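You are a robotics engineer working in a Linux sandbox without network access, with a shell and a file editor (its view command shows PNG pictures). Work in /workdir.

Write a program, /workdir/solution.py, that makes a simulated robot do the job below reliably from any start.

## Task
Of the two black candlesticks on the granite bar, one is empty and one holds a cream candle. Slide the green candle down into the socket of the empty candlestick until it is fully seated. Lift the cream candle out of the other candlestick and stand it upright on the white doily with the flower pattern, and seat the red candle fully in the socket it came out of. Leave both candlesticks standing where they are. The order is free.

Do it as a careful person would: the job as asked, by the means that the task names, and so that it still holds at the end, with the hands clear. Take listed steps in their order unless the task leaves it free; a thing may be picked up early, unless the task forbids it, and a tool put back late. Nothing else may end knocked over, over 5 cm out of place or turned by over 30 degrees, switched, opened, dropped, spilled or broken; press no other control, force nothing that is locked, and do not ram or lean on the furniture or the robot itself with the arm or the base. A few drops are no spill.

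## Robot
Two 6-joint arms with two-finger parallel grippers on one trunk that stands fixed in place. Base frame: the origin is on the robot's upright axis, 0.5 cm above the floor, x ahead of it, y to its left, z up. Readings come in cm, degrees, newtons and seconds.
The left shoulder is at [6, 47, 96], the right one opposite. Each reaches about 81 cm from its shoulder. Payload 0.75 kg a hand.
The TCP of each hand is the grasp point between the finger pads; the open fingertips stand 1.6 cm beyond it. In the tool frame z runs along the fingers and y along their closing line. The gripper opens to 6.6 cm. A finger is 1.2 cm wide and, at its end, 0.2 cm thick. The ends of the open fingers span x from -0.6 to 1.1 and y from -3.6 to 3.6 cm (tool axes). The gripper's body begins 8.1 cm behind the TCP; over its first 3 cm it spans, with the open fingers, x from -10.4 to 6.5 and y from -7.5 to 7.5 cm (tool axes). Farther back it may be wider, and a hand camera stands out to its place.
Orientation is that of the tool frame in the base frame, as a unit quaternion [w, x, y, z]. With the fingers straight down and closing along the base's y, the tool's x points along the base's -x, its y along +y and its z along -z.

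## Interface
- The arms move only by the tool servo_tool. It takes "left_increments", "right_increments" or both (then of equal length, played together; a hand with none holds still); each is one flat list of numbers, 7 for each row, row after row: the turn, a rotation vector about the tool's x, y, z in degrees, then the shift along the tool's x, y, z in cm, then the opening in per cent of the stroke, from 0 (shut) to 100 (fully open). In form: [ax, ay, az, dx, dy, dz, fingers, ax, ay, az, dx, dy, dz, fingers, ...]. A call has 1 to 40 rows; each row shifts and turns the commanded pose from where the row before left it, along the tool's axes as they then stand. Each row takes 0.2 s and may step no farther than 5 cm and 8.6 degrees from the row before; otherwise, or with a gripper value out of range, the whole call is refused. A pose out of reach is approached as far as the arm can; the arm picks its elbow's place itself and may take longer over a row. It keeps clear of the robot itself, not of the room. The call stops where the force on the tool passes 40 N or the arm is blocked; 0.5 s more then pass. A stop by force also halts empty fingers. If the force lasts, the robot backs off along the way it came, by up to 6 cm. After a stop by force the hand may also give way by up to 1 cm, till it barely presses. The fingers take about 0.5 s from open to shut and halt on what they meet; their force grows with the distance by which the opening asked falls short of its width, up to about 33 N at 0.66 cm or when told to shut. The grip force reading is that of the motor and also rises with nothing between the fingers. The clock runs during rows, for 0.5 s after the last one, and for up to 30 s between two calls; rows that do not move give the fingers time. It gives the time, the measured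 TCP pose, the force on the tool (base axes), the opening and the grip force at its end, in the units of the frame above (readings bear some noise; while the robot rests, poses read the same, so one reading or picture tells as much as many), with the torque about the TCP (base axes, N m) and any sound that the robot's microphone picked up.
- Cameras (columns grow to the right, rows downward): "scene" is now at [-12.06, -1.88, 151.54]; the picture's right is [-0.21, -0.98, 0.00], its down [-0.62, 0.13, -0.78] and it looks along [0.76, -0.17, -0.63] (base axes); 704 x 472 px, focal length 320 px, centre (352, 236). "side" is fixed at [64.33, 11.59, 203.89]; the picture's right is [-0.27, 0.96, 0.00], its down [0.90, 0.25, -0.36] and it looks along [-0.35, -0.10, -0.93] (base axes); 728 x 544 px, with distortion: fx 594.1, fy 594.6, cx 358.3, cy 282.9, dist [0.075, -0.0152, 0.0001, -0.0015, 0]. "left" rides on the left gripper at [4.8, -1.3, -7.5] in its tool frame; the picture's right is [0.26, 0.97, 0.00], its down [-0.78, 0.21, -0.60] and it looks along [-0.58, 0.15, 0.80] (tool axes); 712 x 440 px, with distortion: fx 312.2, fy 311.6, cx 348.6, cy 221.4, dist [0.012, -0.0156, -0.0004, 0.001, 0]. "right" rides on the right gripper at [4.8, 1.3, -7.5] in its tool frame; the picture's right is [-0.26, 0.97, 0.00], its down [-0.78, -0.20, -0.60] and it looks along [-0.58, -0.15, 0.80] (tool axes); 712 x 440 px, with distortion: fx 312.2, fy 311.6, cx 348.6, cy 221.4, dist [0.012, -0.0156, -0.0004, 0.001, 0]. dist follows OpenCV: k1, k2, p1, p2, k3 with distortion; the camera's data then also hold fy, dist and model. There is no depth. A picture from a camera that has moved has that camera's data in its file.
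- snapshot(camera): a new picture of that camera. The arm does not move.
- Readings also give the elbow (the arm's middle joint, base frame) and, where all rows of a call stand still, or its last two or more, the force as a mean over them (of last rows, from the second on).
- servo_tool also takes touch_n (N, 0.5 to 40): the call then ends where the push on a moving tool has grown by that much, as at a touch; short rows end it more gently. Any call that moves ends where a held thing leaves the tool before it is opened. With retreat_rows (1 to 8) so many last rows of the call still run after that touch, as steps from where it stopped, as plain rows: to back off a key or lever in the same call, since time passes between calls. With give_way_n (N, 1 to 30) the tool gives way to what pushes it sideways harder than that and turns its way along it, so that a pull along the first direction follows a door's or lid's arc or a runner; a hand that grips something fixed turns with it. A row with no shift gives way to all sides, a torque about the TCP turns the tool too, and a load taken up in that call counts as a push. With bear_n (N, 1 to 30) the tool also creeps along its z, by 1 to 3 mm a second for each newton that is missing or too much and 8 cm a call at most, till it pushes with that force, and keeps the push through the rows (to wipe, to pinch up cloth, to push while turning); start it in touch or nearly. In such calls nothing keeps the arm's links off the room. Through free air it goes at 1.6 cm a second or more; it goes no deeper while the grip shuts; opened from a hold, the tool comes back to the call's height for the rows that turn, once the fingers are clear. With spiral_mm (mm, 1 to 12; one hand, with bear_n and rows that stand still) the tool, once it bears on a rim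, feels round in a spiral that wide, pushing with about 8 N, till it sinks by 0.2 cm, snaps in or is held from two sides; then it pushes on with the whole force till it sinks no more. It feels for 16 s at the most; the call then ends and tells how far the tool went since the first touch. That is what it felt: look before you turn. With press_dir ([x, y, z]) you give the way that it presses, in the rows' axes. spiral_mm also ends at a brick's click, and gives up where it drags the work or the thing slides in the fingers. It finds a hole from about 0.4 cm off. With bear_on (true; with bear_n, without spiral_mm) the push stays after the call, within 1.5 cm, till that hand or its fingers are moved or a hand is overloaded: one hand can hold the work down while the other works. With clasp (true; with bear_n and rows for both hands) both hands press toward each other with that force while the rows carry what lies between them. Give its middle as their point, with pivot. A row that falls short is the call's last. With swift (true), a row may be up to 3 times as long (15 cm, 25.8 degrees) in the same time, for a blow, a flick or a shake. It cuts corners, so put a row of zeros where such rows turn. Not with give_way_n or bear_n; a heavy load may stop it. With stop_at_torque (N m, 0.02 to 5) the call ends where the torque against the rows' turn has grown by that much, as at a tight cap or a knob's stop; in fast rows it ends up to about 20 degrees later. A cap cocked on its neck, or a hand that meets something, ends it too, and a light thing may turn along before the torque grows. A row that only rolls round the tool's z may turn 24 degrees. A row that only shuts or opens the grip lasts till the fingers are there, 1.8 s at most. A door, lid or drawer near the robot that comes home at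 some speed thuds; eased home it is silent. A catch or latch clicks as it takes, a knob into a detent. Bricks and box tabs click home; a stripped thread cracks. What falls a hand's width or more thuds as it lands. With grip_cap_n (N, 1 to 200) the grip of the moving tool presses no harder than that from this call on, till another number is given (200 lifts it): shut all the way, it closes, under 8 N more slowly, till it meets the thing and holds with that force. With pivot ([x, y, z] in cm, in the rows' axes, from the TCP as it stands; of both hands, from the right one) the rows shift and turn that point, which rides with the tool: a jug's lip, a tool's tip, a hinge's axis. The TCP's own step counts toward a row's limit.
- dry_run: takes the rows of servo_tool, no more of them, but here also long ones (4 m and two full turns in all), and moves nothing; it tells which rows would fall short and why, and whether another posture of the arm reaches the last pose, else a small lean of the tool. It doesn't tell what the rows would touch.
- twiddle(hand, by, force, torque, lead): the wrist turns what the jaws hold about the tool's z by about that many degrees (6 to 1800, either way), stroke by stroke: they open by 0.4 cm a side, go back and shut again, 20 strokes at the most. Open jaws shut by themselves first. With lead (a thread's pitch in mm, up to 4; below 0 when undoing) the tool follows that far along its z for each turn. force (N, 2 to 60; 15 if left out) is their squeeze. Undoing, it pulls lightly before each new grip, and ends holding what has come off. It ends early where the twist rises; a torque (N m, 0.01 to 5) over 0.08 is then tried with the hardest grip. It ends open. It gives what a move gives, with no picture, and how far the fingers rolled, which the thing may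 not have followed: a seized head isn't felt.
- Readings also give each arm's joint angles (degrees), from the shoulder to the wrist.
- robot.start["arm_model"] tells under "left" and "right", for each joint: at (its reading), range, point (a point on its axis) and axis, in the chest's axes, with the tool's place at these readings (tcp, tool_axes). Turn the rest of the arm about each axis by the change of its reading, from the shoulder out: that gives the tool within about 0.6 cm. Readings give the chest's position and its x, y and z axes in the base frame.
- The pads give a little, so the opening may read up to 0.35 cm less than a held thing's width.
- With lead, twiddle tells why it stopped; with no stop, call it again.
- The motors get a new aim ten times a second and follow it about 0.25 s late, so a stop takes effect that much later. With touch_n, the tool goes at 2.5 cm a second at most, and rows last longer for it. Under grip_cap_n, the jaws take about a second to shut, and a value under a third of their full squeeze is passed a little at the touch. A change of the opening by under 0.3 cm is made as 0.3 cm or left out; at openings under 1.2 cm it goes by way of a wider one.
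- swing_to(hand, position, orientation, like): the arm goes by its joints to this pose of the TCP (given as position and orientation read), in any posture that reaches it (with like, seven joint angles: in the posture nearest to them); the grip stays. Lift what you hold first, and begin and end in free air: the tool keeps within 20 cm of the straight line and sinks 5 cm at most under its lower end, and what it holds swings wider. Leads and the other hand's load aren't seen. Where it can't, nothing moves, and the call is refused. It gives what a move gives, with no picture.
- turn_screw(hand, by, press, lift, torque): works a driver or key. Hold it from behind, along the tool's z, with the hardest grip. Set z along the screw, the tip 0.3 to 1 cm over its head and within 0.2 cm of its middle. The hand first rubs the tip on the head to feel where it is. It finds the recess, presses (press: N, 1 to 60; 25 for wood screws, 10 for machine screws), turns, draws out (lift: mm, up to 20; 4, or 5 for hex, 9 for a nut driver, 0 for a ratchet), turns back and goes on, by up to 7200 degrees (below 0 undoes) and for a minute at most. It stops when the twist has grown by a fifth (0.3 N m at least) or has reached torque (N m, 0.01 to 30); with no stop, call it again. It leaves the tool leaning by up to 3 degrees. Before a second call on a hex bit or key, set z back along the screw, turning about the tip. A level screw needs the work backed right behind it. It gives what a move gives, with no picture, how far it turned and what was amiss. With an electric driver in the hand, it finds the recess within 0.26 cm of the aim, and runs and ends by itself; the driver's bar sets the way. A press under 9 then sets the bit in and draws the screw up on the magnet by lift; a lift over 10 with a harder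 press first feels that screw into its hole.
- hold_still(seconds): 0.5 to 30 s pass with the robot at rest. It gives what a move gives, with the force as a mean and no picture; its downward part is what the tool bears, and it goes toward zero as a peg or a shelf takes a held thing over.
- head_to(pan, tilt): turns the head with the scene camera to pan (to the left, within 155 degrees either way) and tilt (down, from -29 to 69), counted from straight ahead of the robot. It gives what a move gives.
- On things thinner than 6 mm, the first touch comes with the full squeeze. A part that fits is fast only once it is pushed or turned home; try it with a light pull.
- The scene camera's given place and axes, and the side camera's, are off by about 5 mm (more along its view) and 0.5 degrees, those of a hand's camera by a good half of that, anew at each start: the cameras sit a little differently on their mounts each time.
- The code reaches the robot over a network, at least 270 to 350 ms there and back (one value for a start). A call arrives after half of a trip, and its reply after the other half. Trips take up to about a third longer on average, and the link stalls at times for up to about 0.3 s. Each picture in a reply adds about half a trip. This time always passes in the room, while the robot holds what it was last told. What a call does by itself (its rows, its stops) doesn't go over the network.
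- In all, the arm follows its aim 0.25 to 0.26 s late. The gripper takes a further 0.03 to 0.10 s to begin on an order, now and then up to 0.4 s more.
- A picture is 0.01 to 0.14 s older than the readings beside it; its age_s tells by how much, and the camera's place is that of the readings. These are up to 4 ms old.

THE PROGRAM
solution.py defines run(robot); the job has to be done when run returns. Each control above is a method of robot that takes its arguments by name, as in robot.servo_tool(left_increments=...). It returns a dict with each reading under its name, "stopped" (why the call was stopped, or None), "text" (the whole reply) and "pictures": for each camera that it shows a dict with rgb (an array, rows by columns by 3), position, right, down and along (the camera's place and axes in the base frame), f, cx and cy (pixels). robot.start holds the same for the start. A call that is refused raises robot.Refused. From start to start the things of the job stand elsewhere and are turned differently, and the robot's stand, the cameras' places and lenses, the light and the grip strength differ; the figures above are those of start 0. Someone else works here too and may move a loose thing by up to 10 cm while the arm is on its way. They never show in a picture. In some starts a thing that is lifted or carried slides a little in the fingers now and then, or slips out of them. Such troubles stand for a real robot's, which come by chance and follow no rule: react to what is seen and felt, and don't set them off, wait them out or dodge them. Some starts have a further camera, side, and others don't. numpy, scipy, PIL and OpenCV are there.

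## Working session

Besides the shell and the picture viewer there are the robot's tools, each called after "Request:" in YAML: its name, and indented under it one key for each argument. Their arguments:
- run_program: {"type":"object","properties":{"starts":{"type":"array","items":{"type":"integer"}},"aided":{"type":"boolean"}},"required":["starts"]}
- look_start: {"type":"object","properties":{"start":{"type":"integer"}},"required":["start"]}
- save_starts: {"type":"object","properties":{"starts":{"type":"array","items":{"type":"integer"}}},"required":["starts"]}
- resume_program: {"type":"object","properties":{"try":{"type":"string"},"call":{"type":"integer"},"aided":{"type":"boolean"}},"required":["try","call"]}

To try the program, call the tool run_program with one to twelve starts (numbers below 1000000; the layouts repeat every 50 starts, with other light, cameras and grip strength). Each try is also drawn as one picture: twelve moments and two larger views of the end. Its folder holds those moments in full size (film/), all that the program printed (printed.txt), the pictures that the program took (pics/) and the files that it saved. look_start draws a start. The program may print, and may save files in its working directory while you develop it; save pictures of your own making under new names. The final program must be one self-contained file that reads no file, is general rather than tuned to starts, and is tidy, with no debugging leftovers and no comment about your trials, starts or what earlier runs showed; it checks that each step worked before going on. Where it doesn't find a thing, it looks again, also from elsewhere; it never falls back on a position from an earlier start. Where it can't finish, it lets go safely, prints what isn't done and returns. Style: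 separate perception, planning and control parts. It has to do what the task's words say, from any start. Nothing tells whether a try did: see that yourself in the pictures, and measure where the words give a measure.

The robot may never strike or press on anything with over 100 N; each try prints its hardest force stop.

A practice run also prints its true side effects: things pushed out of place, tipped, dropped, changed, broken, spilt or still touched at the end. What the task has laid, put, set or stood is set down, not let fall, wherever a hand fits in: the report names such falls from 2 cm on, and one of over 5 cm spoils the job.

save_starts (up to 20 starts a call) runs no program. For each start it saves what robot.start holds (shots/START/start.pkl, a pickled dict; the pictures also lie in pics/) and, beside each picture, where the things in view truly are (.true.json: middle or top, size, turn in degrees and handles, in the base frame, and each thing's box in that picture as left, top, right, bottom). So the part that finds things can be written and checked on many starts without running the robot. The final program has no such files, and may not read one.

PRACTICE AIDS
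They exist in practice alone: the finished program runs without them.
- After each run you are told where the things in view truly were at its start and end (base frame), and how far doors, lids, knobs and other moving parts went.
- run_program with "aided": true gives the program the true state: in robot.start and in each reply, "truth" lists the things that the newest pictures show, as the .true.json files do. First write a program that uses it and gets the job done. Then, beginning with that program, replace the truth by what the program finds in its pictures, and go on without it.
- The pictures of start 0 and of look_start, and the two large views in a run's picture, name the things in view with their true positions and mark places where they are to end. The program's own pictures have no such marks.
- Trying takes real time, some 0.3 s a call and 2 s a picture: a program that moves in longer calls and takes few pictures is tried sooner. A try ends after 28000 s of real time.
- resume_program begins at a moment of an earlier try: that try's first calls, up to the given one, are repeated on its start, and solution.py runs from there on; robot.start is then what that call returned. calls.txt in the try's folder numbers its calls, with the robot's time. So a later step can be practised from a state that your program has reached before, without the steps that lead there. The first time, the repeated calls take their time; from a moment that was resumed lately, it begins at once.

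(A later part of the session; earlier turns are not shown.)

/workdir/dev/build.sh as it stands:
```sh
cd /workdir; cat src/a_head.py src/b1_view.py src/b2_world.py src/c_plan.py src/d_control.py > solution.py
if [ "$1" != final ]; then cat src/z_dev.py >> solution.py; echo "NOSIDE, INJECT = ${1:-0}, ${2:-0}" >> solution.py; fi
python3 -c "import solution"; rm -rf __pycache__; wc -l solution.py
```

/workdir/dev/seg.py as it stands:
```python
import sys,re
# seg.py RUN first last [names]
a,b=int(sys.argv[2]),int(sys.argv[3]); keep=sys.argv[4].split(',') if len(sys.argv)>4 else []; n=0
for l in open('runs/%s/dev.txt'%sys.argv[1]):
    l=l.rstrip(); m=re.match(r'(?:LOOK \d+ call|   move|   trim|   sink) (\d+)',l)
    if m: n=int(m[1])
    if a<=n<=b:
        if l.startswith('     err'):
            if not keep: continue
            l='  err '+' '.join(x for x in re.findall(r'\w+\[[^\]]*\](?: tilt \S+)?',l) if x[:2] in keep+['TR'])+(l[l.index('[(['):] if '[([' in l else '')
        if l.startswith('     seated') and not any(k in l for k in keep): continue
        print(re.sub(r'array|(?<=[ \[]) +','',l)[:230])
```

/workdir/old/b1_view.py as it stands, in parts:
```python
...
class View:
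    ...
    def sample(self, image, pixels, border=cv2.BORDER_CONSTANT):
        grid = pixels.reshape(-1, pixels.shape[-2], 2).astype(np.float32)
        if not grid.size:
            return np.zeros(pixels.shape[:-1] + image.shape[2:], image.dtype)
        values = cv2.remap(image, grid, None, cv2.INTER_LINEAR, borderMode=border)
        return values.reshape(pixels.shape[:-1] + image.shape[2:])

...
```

Request:
run_program:
  starts: [145,133,124,117]
  aided: true

```text
start 145: the program ran to its end; ended at 300 s after 149 calls; force stops 0; side effects: none; picture: runs/036_start145/film.png
truly, at the start (base frame, cm): votive candle middle [25.4, -0.7, 89.2], turned -52.0 degrees; candlestick socket top [37.7, 4.6, 111.6], turned -32.0 degrees; votive candle middle [29.8, -10.1, 114.4], turned -77.0 degrees; lace doily middle [60.5, -22.1, 86.5], its own corners [[36.5, -17.3, 86.5], [62.4, -45.3, 86.6], [83.5, -27.1, 86.5], [57.6, 0.9, 86.5]], 100% lying open; votive candle middle [45.9, -21.4, 89.3], turned -51.0 degrees; candlestick socket top [29.8, -10.1, 111.6], turned -77.0 degrees; souvenir magnet middle [46.5, -70.7, 117.2], turned -141.0 degrees; village magnet middle [53.6, -65.0, 122.0], turned -141.0 degrees; village magnet middle [52.4, -65.7, 131.2], turned -141.0 degrees; flower magnet middle [34.9, -80.0, 116.5], turned -141.0 degrees; flower magnet middle [35.1, -79.8, 122.3], turned -141.0 degrees; village magnet middle [46.5, -70.7, 133.9], turned -141.0 degrees; round magnet middle [40.9, -74.9, 132.4], turned -141.0 degrees; flower magnet middle [34.8, -80.0, 131.3], turned -141.0 degrees; village magnet middle [54.1, -64.4, 137.8], turned -141.0 degrees; round magnet middle [29.0, -84.4, 122.9], turned -141.0 degrees
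truly, at the end (base frame, cm): votive candle middle [37.7, 4.7, 114.4], turned -64.0 degrees; candlestick socket top [37.7, 4.6, 111.6], turned -32.0 degrees; votive candle middle [60.4, -21.8, 89.3], turned -149.0 degrees; lace doily middle [60.5, -22.1, 86.5], its own corners [[36.5, -17.3, 86.5], [62.4, -45.3, 86.6], [83.5, -27.1, 86.5], [57.6, 0.9, 86.5]], 100% lying open; votive candle middle [29.7, -10.1, 114.4], turned -42.0 degrees; candlestick socket top [29.8, -10.1, 111.6], turned -77.0 degrees; village magnet middle [52.4, -65.7, 131.2], turned -141.0 degrees; village magnet middle [47.3, -70.0, 126.8], turned -141.0 degrees; village magnet middle [53.6, -65.0, 122.0], turned -141.0 degrees; village magnet middle [46.5, -70.7, 133.9], turned -141.0 degrees; souvenir magnet middle [46.5, -70.7, 117.2], turned -141.0 degrees; village magnet middle [54.1, -64.4, 137.8], turned -141.0 degrees; round magnet middle [41.0, -74.8, 121.7], turned -141.0 degrees; candlestick middle [29.8, -10.1, 99.8], turned -77.0 degrees; flower magnet middle [52.1, -66.2, 145.5], turned -141.0 degrees; flower magnet middle [35.1, -79.8, 122.3], turned -141.0 degrees
[20] SOUND ['heard: thud']
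[21] Setback: the candle left the fingers
[109] Setback: the candle left the fingers
[149] Done: the green and red candles are seated and the cream one stands on the doily.
[149] end t=298 cpu=43

start 133: the program ran to its end; ended at 301 s after 153 calls; force stops 0; side effects: none; picture: runs/036_start133/film.png
truly, at the start (base frame, cm): votive candle middle [30.4, -6.4, 90.0], turned 10.0 degrees; candlestick socket top [51.7, 11.4, 112.4], turned 174.0 degrees; votive candle middle [40.8, -9.5, 115.2], turned -42.0 degrees; lace doily middle [67.1, -17.0, 87.3], its own corners [[42.6, -16.2, 87.3], [72.8, -39.6, 87.4], [90.6, -18.2, 87.3], [60.5, 5.2, 87.3]], 100% lying open; votive candle middle [52.6, -18.8, 90.1], turned -42.0 degrees; candlestick socket top [40.8, -9.5, 112.4], turned -42.0 degrees; souvenir magnet middle [61.2, -67.3, 118.0], turned -132.0 degrees; flower magnet middle [51.3, -78.3, 117.3], turned -132.0 degrees; village magnet middle [61.9, -66.5, 127.6], turned -132.0 degrees; village magnet middle [67.3, -60.5, 122.8], turned -132.0 degrees; round magnet middle [56.4, -72.3, 133.1], turned -132.0 degrees; round magnet middle [46.2, -83.6, 123.7], turned -132.0 degrees; flower magnet middle [51.2, -78.4, 132.1], turned -132.0 degrees; village magnet middle [61.2, -67.2, 134.7], turned -132.0 degrees; village magnet middle [66.2, -61.4, 132.0], turned -132.0 degrees; round magnet middle [42.7, -87.6, 118.6], turned -132.0 degrees
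truly, at the end (base frame, cm): votive candle middle [51.8, 11.5, 115.2], turned 9.0 degrees; candlestick socket top [51.7, 11.4, 112.4], turned 174.0 degrees; votive candle middle [67.3, -16.6, 90.1], turned -132.0 degrees; lace doily middle [67.0, -17.0, 87.3], its own corners [[42.6, -16.2, 87.3], [72.7, -39.6, 87.4], [90.5, -18.1, 87.3], [60.4, 5.2, 87.3]], 100% lying open; votive candle middle [40.6, -9.5, 115.2], turned -50.0 degrees; candlestick socket top [40.8, -9.5, 112.4], turned -42.0 degrees; candlestick middle [40.8, -9.5, 100.6], turned -42.0 degrees; village magnet middle [61.9, -66.5, 127.6], turned -132.0 degrees; souvenir magnet middle [61.2, -67.3, 118.0], turned -132.0 degrees; village magnet middle [61.2, -67.2, 134.7], turned -132.0 degrees; village magnet middle [66.2, -61.4, 132.0], turned -132.0 degrees; village magnet middle [67.3, -60.5, 122.8], turned -132.0 degrees
[20] SOUND ['heard: thud']
[21] Setback: the candle left the fingers
[25] For now there is no safe way to handle the cream candle.
[42] SOUND ['heard: thud']
[43] Setback: the candle left the fingers
[153] Done: the green and red candles are seated and the cream one stands on the doily.
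[153] end t=299 cpu=48

start 124: the program ran to its end; ended at 413 s after 190 calls; force stops 0; side effects: candle on the floor; candle was dropped, not set down; candle was dropped, not set down; picture: runs/036_start124/film.png
truly, at the start (base frame, cm): votive candle middle [25.1, 9.5, 88.9], turned 45.0 degrees; candlestick socket top [43.1, 26.7, 111.3], turned 162.0 degrees; votive candle middle [39.3, 10.7, 114.1], turned 52.0 degrees; lace doily middle [61.9, -4.2, 86.2], its own corners [[37.5, -2.4, 86.2], [66.8, -27.0, 86.3], [85.4, -6.2, 86.2], [56.1, 18.3, 86.2]], 100% lying open; votive candle middle [47.4, -5.4, 88.9], turned -44.0 degrees; candlestick socket top [39.3, 10.7, 111.3], turned 52.0 degrees; flower magnet middle [43.8, -64.9, 116.2], turned -134.0 degrees; round magnet middle [49.2, -59.0, 121.4], turned -134.0 degrees; flower magnet middle [44.0, -64.7, 122.0], turned -134.0 degrees; souvenir magnet middle [54.2, -54.2, 116.9], turned -134.0 degrees; flower magnet middle [43.8, -64.9, 131.0], turned -134.0 degrees; round magnet middle [35.0, -73.8, 117.5], turned -134.0 degrees; village magnet middle [54.9, -53.4, 126.5], turned -134.0 degrees; round magnet middle [49.2, -59.0, 132.0], turned -134.0 degrees; candlestick middle [43.1, 26.7, 99.4], turned 162.0 degrees; village magnet middle [54.2, -54.1, 133.6], turned -134.0 degrees
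truly, at the end (base frame, cm): votive candle middle [43.1, 26.9, 114.1], turned -65.0 degrees; candlestick socket top [43.2, 26.8, 111.3], turned 161.0 degrees; votive candle middle [65.8, -6.7, 88.9], turned 45.0 degrees; lace doily middle [61.9, -4.2, 86.2], its own corners [[37.5, -2.4, 86.2], [66.8, -27.0, 86.3], [85.4, -6.2, 86.2], [56.1, 18.3, 86.2]], 100% lying open; votive candle middle [-73.9, -141.0, 1.8], turned -138.0 degrees; candlestick socket top [39.3, 10.7, 111.3], turned 52.0 degrees; round magnet middle [49.2, -59.0, 121.4], turned -134.0 degrees; round magnet middle [49.2, -59.0, 132.0], turned -134.0 degrees; candlestick middle [43.2, 26.8, 99.4], turned 161.0 degrees; village magnet middle [54.9, -53.4, 126.5], turned -134.0 degrees; flower magnet middle [44.0, -64.7, 122.0], turned -134.0 degrees; flower magnet middle [43.8, -64.9, 131.0], turned -134.0 degrees; village magnet middle [54.2, -54.1, 133.6], turned -134.0 degrees; souvenir magnet middle [54.2, -54.2, 116.9], turned -134.0 degrees; flower magnet middle [43.8, -64.9, 116.2], turned -134.0 degrees; village magnet middle [59.4, -48.5, 130.9], turned -134.0 degrees
[38] Setback: the green candle isn't as planned for
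[53] SOUND ['heard: thud']
[54] Setback: the candle left the fingers
[108] SOUND ['heard: thud, thud']
[109] SOUND ['heard: thud']
[109] Setback: the candle left the fingers
[190] Not done: the red candle isn't in its place
[190] end t=412 cpu=100

start 117: the program ran to its end; ended at 582 s after 215 calls; force stops 0; side effects: candle tipped; candle on the floor; candle on the floor; candle was dropped, not set down; candle was dropped, not set down; picture: runs/036_start117/film.png
truly, at the start (base frame, cm): votive candle middle [48.0, 14.4, 90.7], turned -114.0 degrees; candlestick socket top [59.4, 7.0, 113.1], turned -51.0 degrees; votive candle middle [48.1, 1.3, 115.9], turned -137.0 degrees; lace doily middle [70.9, -15.4, 88.0], its own corners [[46.8, -10.6, 88.0], [72.8, -38.6, 88.1], [93.9, -20.3, 88.0], [67.9, 7.7, 88.0]], 100% lying open; votive candle middle [56.3, -14.7, 90.8], turned -51.0 degrees; candlestick socket top [48.1, 1.3, 113.1], turned -137.0 degrees; flower magnet middle [45.3, -73.3, 118.0], turned -141.0 degrees; souvenir magnet middle [56.9, -64.0, 118.7], turned -141.0 degrees; village magnet middle [57.7, -63.3, 128.3], turned -141.0 degrees; flower magnet middle [45.2, -73.3, 132.8], turned -141.0 degrees; round magnet middle [51.3, -68.2, 133.8], turned -141.0 degrees; village magnet middle [64.0, -58.3, 123.5], turned -141.0 degrees; village magnet middle [56.9, -63.9, 135.4], turned -141.0 degrees; village magnet middle [62.8, -59.0, 132.7], turned -141.0 degrees; freezer door middle [47.1, -75.7, 139.7], turned to 0.0 degrees (shut 0.0, open 110.0); village magnet middle [52.3, -67.7, 145.6], turned -141.0 degrees
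truly, at the end (base frame, cm): votive candle middle [59.2, 7.0, 115.9], turned -154.0 degrees; candlestick socket top [59.4, 7.0, 113.1], turned -51.0 degrees; votive candle middle [76.6, -23.8, 3.7], turned -14.0 degrees; lace doily middle [70.9, -15.3, 88.0], its own corners [[46.8, -10.5, 88.0], [72.7, -38.5, 88.1], [93.8, -20.3, 88.0], [67.9, 7.7, 88.0]], 100% lying open; votive candle middle [6.3, -26.4, 3.7], turned -3.0 degrees; candlestick socket top [48.1, 1.3, 113.1], turned -137.0 degrees; round magnet middle [51.3, -68.2, 133.8], turned -141.0 degrees; flower magnet middle [45.5, -73.1, 123.8], turned -141.0 degrees; village magnet middle [57.7, -63.3, 128.3], turned -141.0 degrees; flower magnet middle [45.2, -73.3, 132.8], turned -141.0 degrees; souvenir magnet middle [56.9, -64.0, 118.7], turned -141.0 degrees; flower magnet middle [45.3, -73.3, 118.0], turned -141.0 degrees; village magnet middle [56.9, -63.9, 135.4], turned -141.0 degrees; village magnet middle [62.8, -59.0, 132.7], turned -141.0 degrees; village magnet middle [64.0, -58.3, 123.5], turned -141.0 degrees; village magnet middle [52.3, -67.7, 145.6], turned -141.0 degrees
truly, parts that move: freezer door turns from 0 (shut) to 110 (open) degrees: 0 at the start, 0 to 0 on the way, 0 at the end
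[20] SOUND ['heard: thud']
[21] Setback: the candle left the fingers
[25] For now there is no safe way to handle the cream candle.
[79] SOUND ['heard: thud']
[80] SOUND ['heard: thud, thud, thud']
[80] Setback: the candle left the fingers
[115] Setback: cream: not seen where it should be
[166] Setback: cream: not seen where it should be
[169] Setback: cream: not seen where it should be
[215] Not done: the cream candle isn't in its place; the red candle isn't in its place
[215] end t=580 cpu=219
```

```bash
cd /workdir && python3 dev/seg.py 036_start117 16 32 cr | cut -c1-200; echo ...; python3 dev/seg.py 036_start117 76 84 cr,re | cut -c1-200;  echo ...; python3 dev/seg.py 036_start117 104 120 cr | cut -c1-200; echo ...;  python3 dev/seg.py 036_start117 158 170 cr | cut -c1-200; echo; python3 dev/seg.py 036_start124 104 110 re | cut -c1-200
```

```text
 move 16 r 1 to [49.5 1.3 117.6] off [-0.12 0.15 -0.06] -+-++- F27
 move 17 r 1 to [49.5 1.3 119.6] off [-0.05 0.04 -0.04] -+--+- F30
LOOK 5 call 18 t=34 cr/ri 0.56, se/ri 0.32, fi/ri 0.00
 err cr[1.37 -0.04 -1.4 ] tilt 0/1 TRUE[0. -0.2 4.05]
 held [0.01 0.31 3.76] pitch 23.8 roll 0.9 [([0.07, -0.05, 3.93])]
 route inset 13 risk 0.00
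 move 19 r 17 to [64.2 -9.7 111.7] off [0.16 -0.24 0.57] --++-- F28
## SOUND ['heard: thud']
## Setback: the candle left the fingers
 grip False 6.58
 route risk 0.00
 move 23 r 6 to [28.2 -40.9 126. ] off [-0.19 0.21 0.11] ----+- F11
LOOK 6 call 25 t=54 se/ri 0.57, se/sc 0.66, fi/ri 0.40, fi/sc 0.50, re/ri 0.67, re/sc 0.78, gr/sc 0.83
 err [([48.0, 14.4, 90.7], 0), ([59.4, -6.2, 90.7], 90), ([56.3, -14.7, 90.8], 0)]
LOOK 7 call 25 t=54 cr/ri 0.22, cr/sc 0.21, cr/ri 0.24, cr/sc 0.25, cr/ri 0.27, cr/sc 0.18, cr/ri 0.26, cr/sc 0.27, cr/ri 0.27, cr/sc 0.30, cr/ri 0.22, cr/sc 0.20, cr/ri 0.22, cr/sc 0.10, cr/ri 0.22, 
 err cr[0.99 -0.36 -1.14] tilt 90/90
PLAN cream right cost 17.37 [50. 54.] [135. 144.] bar [67.92 -22.08 89.56] axes [-0.76 0.65 0. ] [-0.71 -0.71 0. ]
## For now there is no safe way to handle the cream candle.
PLAN green left cost 2.17 [-0. 22.] [-42. 22.] second candlestick [60.99 6.71 111.97] axes [0. 0. 1.] [0. 0. 1.]
 route risk 0.06
 move 26 l 19 to [36.8 20.7 102.4] off [-0. 0.09 -0.16] -++++- F5
LOOK 8 call 28 t=65 se/le 0.67, se/sc 0.68, fi/le 0.63, fi/sc 0.49, gr/le 0.85, gr/sc 0.81, cr/le 0.54, cr/sc 0.53, cr/le 0.57, cr/sc 0.53, re/sc 0.81
 err cr[0.56 0.12 -0.8 ] tilt 90/90
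 route risk 0.06
 move 29 l 6 to [40.3 14.6 94.5] off [-0.04 0.09 -0.25] ++-+-- F15
LOOK 9 call 30 t=70 se/le 0.77, gr/le 0.63, fi/le 0.55
 err cr[0.41 0.24 -0.67] tilt 90/90
 move 31 l 1 to [44.3 14.7 93. ] off [-0.02 0.04 -0.09] ++-+-- F15
LOOK 10 call 32 t=73 se/le 0.78, gr/le 0.54, fi/le 0.47, cr/le 0.70, cr/le 0.72
 err cr[0.29 0.3 -0.48] tilt 90/90
...
 move 76 r 1 to [56.6 -14.5 95.3] off [-0.06 0.07 0.01] +---++ F10
LOOK 23 call 77 t=155 se/ri 0.70, re/ri 0.65, cr/ri 0.00, fi/ri 0.42, gr/ri 0.42
 err cr[0.13 0.12 -0.38] tilt 90/90 re[0.19 0.15 -0.3 ] tilt 1/0
 seated green [-0.15 0.04 0.06]
 held [-0.1 0.16 3.68] pitch 26.6 roll 0.3 []
 route inset 4 risk 0.30
 move 78 r 14 to [59.7 -9.2 111.2] off [-0.07 0.07 0.12] --++-- F26
## SOUND ['heard: thud']
## SOUND ['heard: thud, thud, thud']
## Setback: the candle left the fingers
 grip False 6.6
 route risk 0.00
 move 82 r 6 to [28.2 -40.9 126. ] off [-0.25 0.04 0.14] ----+- F11
LOOK 24 call 84 t=172 se/ri 0.62, se/sc 0.74, fi/ri 0.00, fi/sc 0.56, gr/ri 0.48, gr/sc 0.74, cr/ri 0.02, cr/sc 0.02, cr/ri 0.03, cr/sc 0.02, cr/ri 0.14, cr/ri 0.15, cr/sc 0.10, cr/ri 0.11, cr/ri 0.08
 err cr[0.32 -13.09 -25.57] tilt 90/0[([59.2, 7.0, 115.9], 0), ([76.6, -23.8, 3.7], 90), ([6.3, -26.4, 3.7], 90)]
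 seated green [-0.15 0.05 0.06]
LOOK 25 call 84 t=172 re/ri 0.00, re/sc 0.21, re/ri 0.00, re/sc 0.18, re/ri 0.00, re/sc 0.10, re/ri 0.00, re/sc 0.23, re/ri 0.00, re/sc 0.28, re/ri 0.00, re/sc 0.11, re/ri 0.00, re/sc 0.20, re/ri 0.00
 err cr[0.32 -13.09 -25.57] tilt 90/0[([59.2, 7.0, 115.9], 0), ([76.6, -23.8, 3.7], 90), ([6.3, -26.4, 3.7], 90)]
...
LOOK 37 call 105 t=245 fi/ri 0.66, fi/sc 0.58, se/ri 0.62, se/sc 0.76, cr/ri 0.00, cr/sc 0.02, cr/ri 0.02, cr/sc 0.04, cr/ri 0.13, cr/sc 0.05, cr/ri 0.16, cr/ri 0.10, cr/sc 0.06, cr/ri 0.11, cr/ri 0.1
 err cr[0.3 -13.13 -25.56] tilt 90/0[([59.2, 7.0, 115.9], 0), ([76.6, -23.8, 3.7], 90), ([6.3, -26.4, 3.7], 90)]
LOOK 38 call 105 t=245 re/sc 0.20, re/sc 0.11, re/sc 0.25, re/sc 0.17, re/sc 0.25, re/sc 0.18, re/sc 0.27, re/sc 0.15, re/sc 0.11
 err cr[0.3 -13.13 -25.56] tilt 90/0[([59.2, 7.0, 115.9], 0), ([76.6, -23.8, 3.7], 90), ([6.3, -26.4, 3.7], 90)]
 route risk 0.00
 move 106 r 6 to [28.2 -40.9 126. ] off [0.19 -0.11 0.02] +-+-++ F17
LOOK 39 call 109 t=255 se/ri 0.64, se/le 0.67, se/sc 0.74, fi/le 0.75, fi/sc 0.58, gr/ri 0.46, gr/le 0.57, gr/sc 0.74, cr/ri 0.02, cr/le 0.02, cr/sc 0.02, cr/ri 0.03, cr/le 0.03, cr/sc 0.04, cr/ri 0.1
 err cr[0.28 -13.13 -25.55] tilt 90/0[([59.2, 7.0, 115.9], 0), ([76.6, -23.8, 3.7], 90), ([6.3, -26.4, 3.7], 90)]
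LOOK 40 call 110 t=255 re/sc 0.23, re/sc 0.13, re/sc 0.17, re/sc 0.20, re/sc 0.17, re/sc 0.30, re/sc 0.19, re/sc 0.17, re/sc 0.20, cr/sc 0.31, cr/sc 0.17, cr/sc 0.25, cr/sc 0.23, cr/sc 0.26, cr/sc 0.3
 err cr[7.07 22.4 -25.52] tilt 90/0[([59.2, 7.0, 115.9], 0), ([76.6, -23.8, 3.7], 90), ([6.3, -26.4, 3.7], 90)]
PLAN cream left cost 2.39 [-1. 48.] [54. 138.] bar [42. 12. 87.7] axes [-1. 0.02 0. ] [0. 0. 1.]
 route risk 0.15
 move 111 l 19 to [51.3 32.2 104.3] off [-0.04 0.09 0.05] -+-+-- F12
LOOK 41 call 113 t=271 se/le 0.63, se/sc 0.75, cr/le 0.10, cr/sc 0.35, cr/le 0.10, cr/sc 0.36, fi/sc 0.59, gr/sc 0.74
 err cr[7.12 22.37 -25.5 ] tilt 90/0[([59.2, 7.0, 115.9], 0), ([76.6, -23.8, 3.7], 90), ([6.3, -26.4, 3.7], 90)]
 route risk 0.15
 move 114 l 6 to [59.1 29.5 97.1] off [0.18 0.08 -0.12] -+-+-- F17
LOOK 42 call 115 t=276 cr/le 0.09, cr/le 0.23, cr/le 0.16, cr/le 0.20, cr/le 0.13, cr/le 0.13, cr/le 0.20, cr/le 0.17
 err cr[7.12 22.37 -25.5 ] tilt 90/0[([59.2, 7.0, 115.9], 0), ([76.6, -23.8, 3.7], 90), ([6.3, -26.4, 3.7], 90)]
## Setback: cream: not seen where it should be
LOOK 43 call 116 t=276 re/sc 0.24, re/sc 0.18, re/sc 0.18, re/sc 0.18, re/sc 0.27, re/sc 0.12, re/sc 0.16, re/sc 0.21, re/sc 0.18
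 err [([59.2, 7.0, 115.9], 0), ([76.6, -23.8, 3.7], 90), ([6.3, -26.4, 3.7], 90)]
 route risk 0.00
 move 117 l 6 to [27.9 39.8 126. ] off [0.15 -0.14 -0.16] ++--++ F14
LOOK 44 call 119 t=286 se/le 0.67, se/sc 0.74, fi/le 0.70, fi/sc 0.59, gr/le 0.64, gr/sc 0.74
 err [([59.2, 7.0, 115.9], 0), ([76.6, -23.8, 3.7], 90), ([6.3, -26.4, 3.7], 90)]
LOOK 45 call 119 t=286 re/le -0.00, re/sc 0.23, re/sc 0.16, re/sc 0.20, re/sc 0.14, re/le -0.00, re/sc 0.18, re/le -0.00, re/sc 0.27, re/le -0.00, re/sc 0.19, re/sc 0.17, re/sc 0.24, cr/le 0.02, cr/sc
 err [([59.2, 7.0, 115.9], 0), ([76.6, -23.8, 3.7], 90), ([6.3, -26.4, 3.7], 90)]
 route risk 0.00
 move 120 r 6 to [28. -40.2 126. ] off [-0.11 0.04 -0.03] +-++++ F18
...
 move 158 r 6 to [28. -40.2 126. ] off [0.08 -0.08 -0.01] +-+-++ F16
LOOK 69 call 161 t=414 se/ri 0.63, se/le 0.68, se/sc 0.75, fi/ri 0.33, fi/le 0.73, fi/sc 0.58, gr/ri 0.47, gr/le 0.62, gr/sc 0.74, cr/le 0.13, cr/sc 0.37, cr/le 0.13, cr/sc 0.36
 err cr[6.67 21.63 -25.53] tilt 90/0[([59.2, 7.0, 115.9], 0), ([76.6, -23.8, 3.7], 90), ([6.3, -26.4, 3.7], 90)]
PLAN cream left cost 6.06 [-28. 48.] [-135. 48.] bar [43.92 13.92 90.37] axes [0.88 -0.47 0. ] [-0.71 -0.71 0. ]
 route risk 0.15
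 move 162 l 19 to [51.6 34. 104.3] off [-0.08 0.14 -0.02] -+---+ F15
LOOK 70 call 164 t=423 se/le 0.71, se/sc 0.75, fi/le 0.41, fi/sc 0.57, cr/le 0.08, cr/sc 0.36, cr/le 0.07, cr/sc 0.36, gr/sc 0.73
 err cr[6.67 21.63 -25.53] tilt 90/0[([59.2, 7.0, 115.9], 0), ([76.6, -23.8, 3.7], 90), ([6.3, -26.4, 3.7], 90)]
 route risk 0.15
 move 165 l 6 to [59.5 32.1 97.1] off [-0.02 -0.09 -0.18] -+---+ F17
LOOK 71 call 166 t=428 cr/le 0.04, cr/le 0.13, cr/le 0.17, cr/le 0.18, cr/le 0.14, cr/le 0.15, cr/le 0.17, cr/le 0.14, se/le 0.63
 err cr[6.67 21.63 -25.53] tilt 90/0[([59.2, 7.0, 115.9], 0), ([76.6, -23.8, 3.7], 90), ([6.3, -26.4, 3.7], 90)]
## Setback: cream: not seen where it should be
LOOK 72 call 167 t=428 re/sc 0.24, re/sc 0.16, re/sc 0.19, re/sc 0.17, re/sc 0.13, re/sc 0.27, re/sc 0.19, re/sc 0.20, re/sc 0.23, cr/sc 0.33, cr/sc 0.19, cr/sc 0.22, cr/sc 0.25, cr/sc 0.23, cr/sc 0.2
 err cr[4.18 24.28 -25.53] tilt 90/0[([59.2, 7.0, 115.9], 0), ([76.6, -23.8, 3.7], 90), ([6.3, -26.4, 3.7], 90)]
PLAN cream left cost 3.78 [-28. 48.] [-45. 54.] bar [40.08 10.08 90.37] axes [0.46 0.89 0. ] [0.71 0.71 0. ]
 route risk 0.11
 move 168 l 6 to [58. 34. 98.7] off [0.09 -0.23 -0.27] +++--+ F8
LOOK 73 call 169 t=435 cr/le 0.14, cr/le 0.16, cr/le 0.14, cr/le 0.16, cr/le 0.23, cr/le 0.13, cr/le 0.14, cr/le 0.17, se/le 0.65
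 err cr[4.18 24.28 -25.53] tilt 90/0[([59.2, 7.0, 115.9], 0), ([76.6, -23.8, 3.7], 90), ([6.3, -26.4, 3.7], 90)]
## Setback: cream: not seen where it should be
LOOK 74 call 170 t=435 re/sc 0.18, re/sc 0.18, re/sc 0.14, re/sc 0.17, re/sc 0.20, re/sc 0.25, re/sc 0.13, re/sc 0.19, re/sc 0.16, cr/sc 0.27, cr/sc 0.28, cr/sc 0.27, cr/sc 0.32, cr/sc 0.28, cr/sc 0.2
 err [([59.2, 7.0, 115.9], 0), ([76.6, -23.8, 3.7], 90), ([6.3, -26.4, 3.7], 90)]
 route risk 0.00

 move 104 l 1 to [48. -5. 91.9] off [-0.06 -0. -0.13] +---++ F11
 move 105 l 1 to [48. -5. 93.9] off [-0.02 0.01 0.03] +---++ F10
LOOK 31 call 106 t=205 re/le 0.71
 err re[0.41 0.42 -0.01] tilt 1/1
 held [0.22 -0.05 3.66] pitch 31.4 roll 0.5 []
 route inset 2 risk 0.57
 move 107 l 19 to [27.8 6.2 109.8] off [0.09 -0.1 0.5 ] --+++- F18
## SOUND ['heard: thud, thud']
## SOUND ['heard: thud']
## Setback: the candle left the fingers
 grip False 6.54
 route risk 0.12
```

```bash
cd /workdir && bash dev/build.sh final && awk 'length>120{print FILENAME": "FNR}' solution.py; grep -cE "INJECT|truth|pickle|open\(" solution.py; mkdir -p old/v7 && cp src/* solution.py old/v7/ && md5sum solution.py && python3 -c "
import random
r=random.SystemRandom()
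used=[37,14,46,24,11,21,9,35,32,16,1,6,17,48,5,2,45,25,4,12,33,28,18]
lay=r.sample([l for l in range(50) if l not in used],21)+[45,1,2]
r.shuffle(lay)
n=[50*r.randrange(200,19999)+l for l in lay]
print(n[:12]);print(n[12:])"
```

```text
1518 solution.py
0
14012b7e8cb81011499b0dbab1151488  solution.py
[45200, 583410, 688373, 520981, 103022, 10752, 76558, 998153, 252899, 14220, 311819, 518451]
[345807, 701190, 944794, 291895, 713679, 224376, 714397, 836388, 990642, 352791, 386393, 45986]
```

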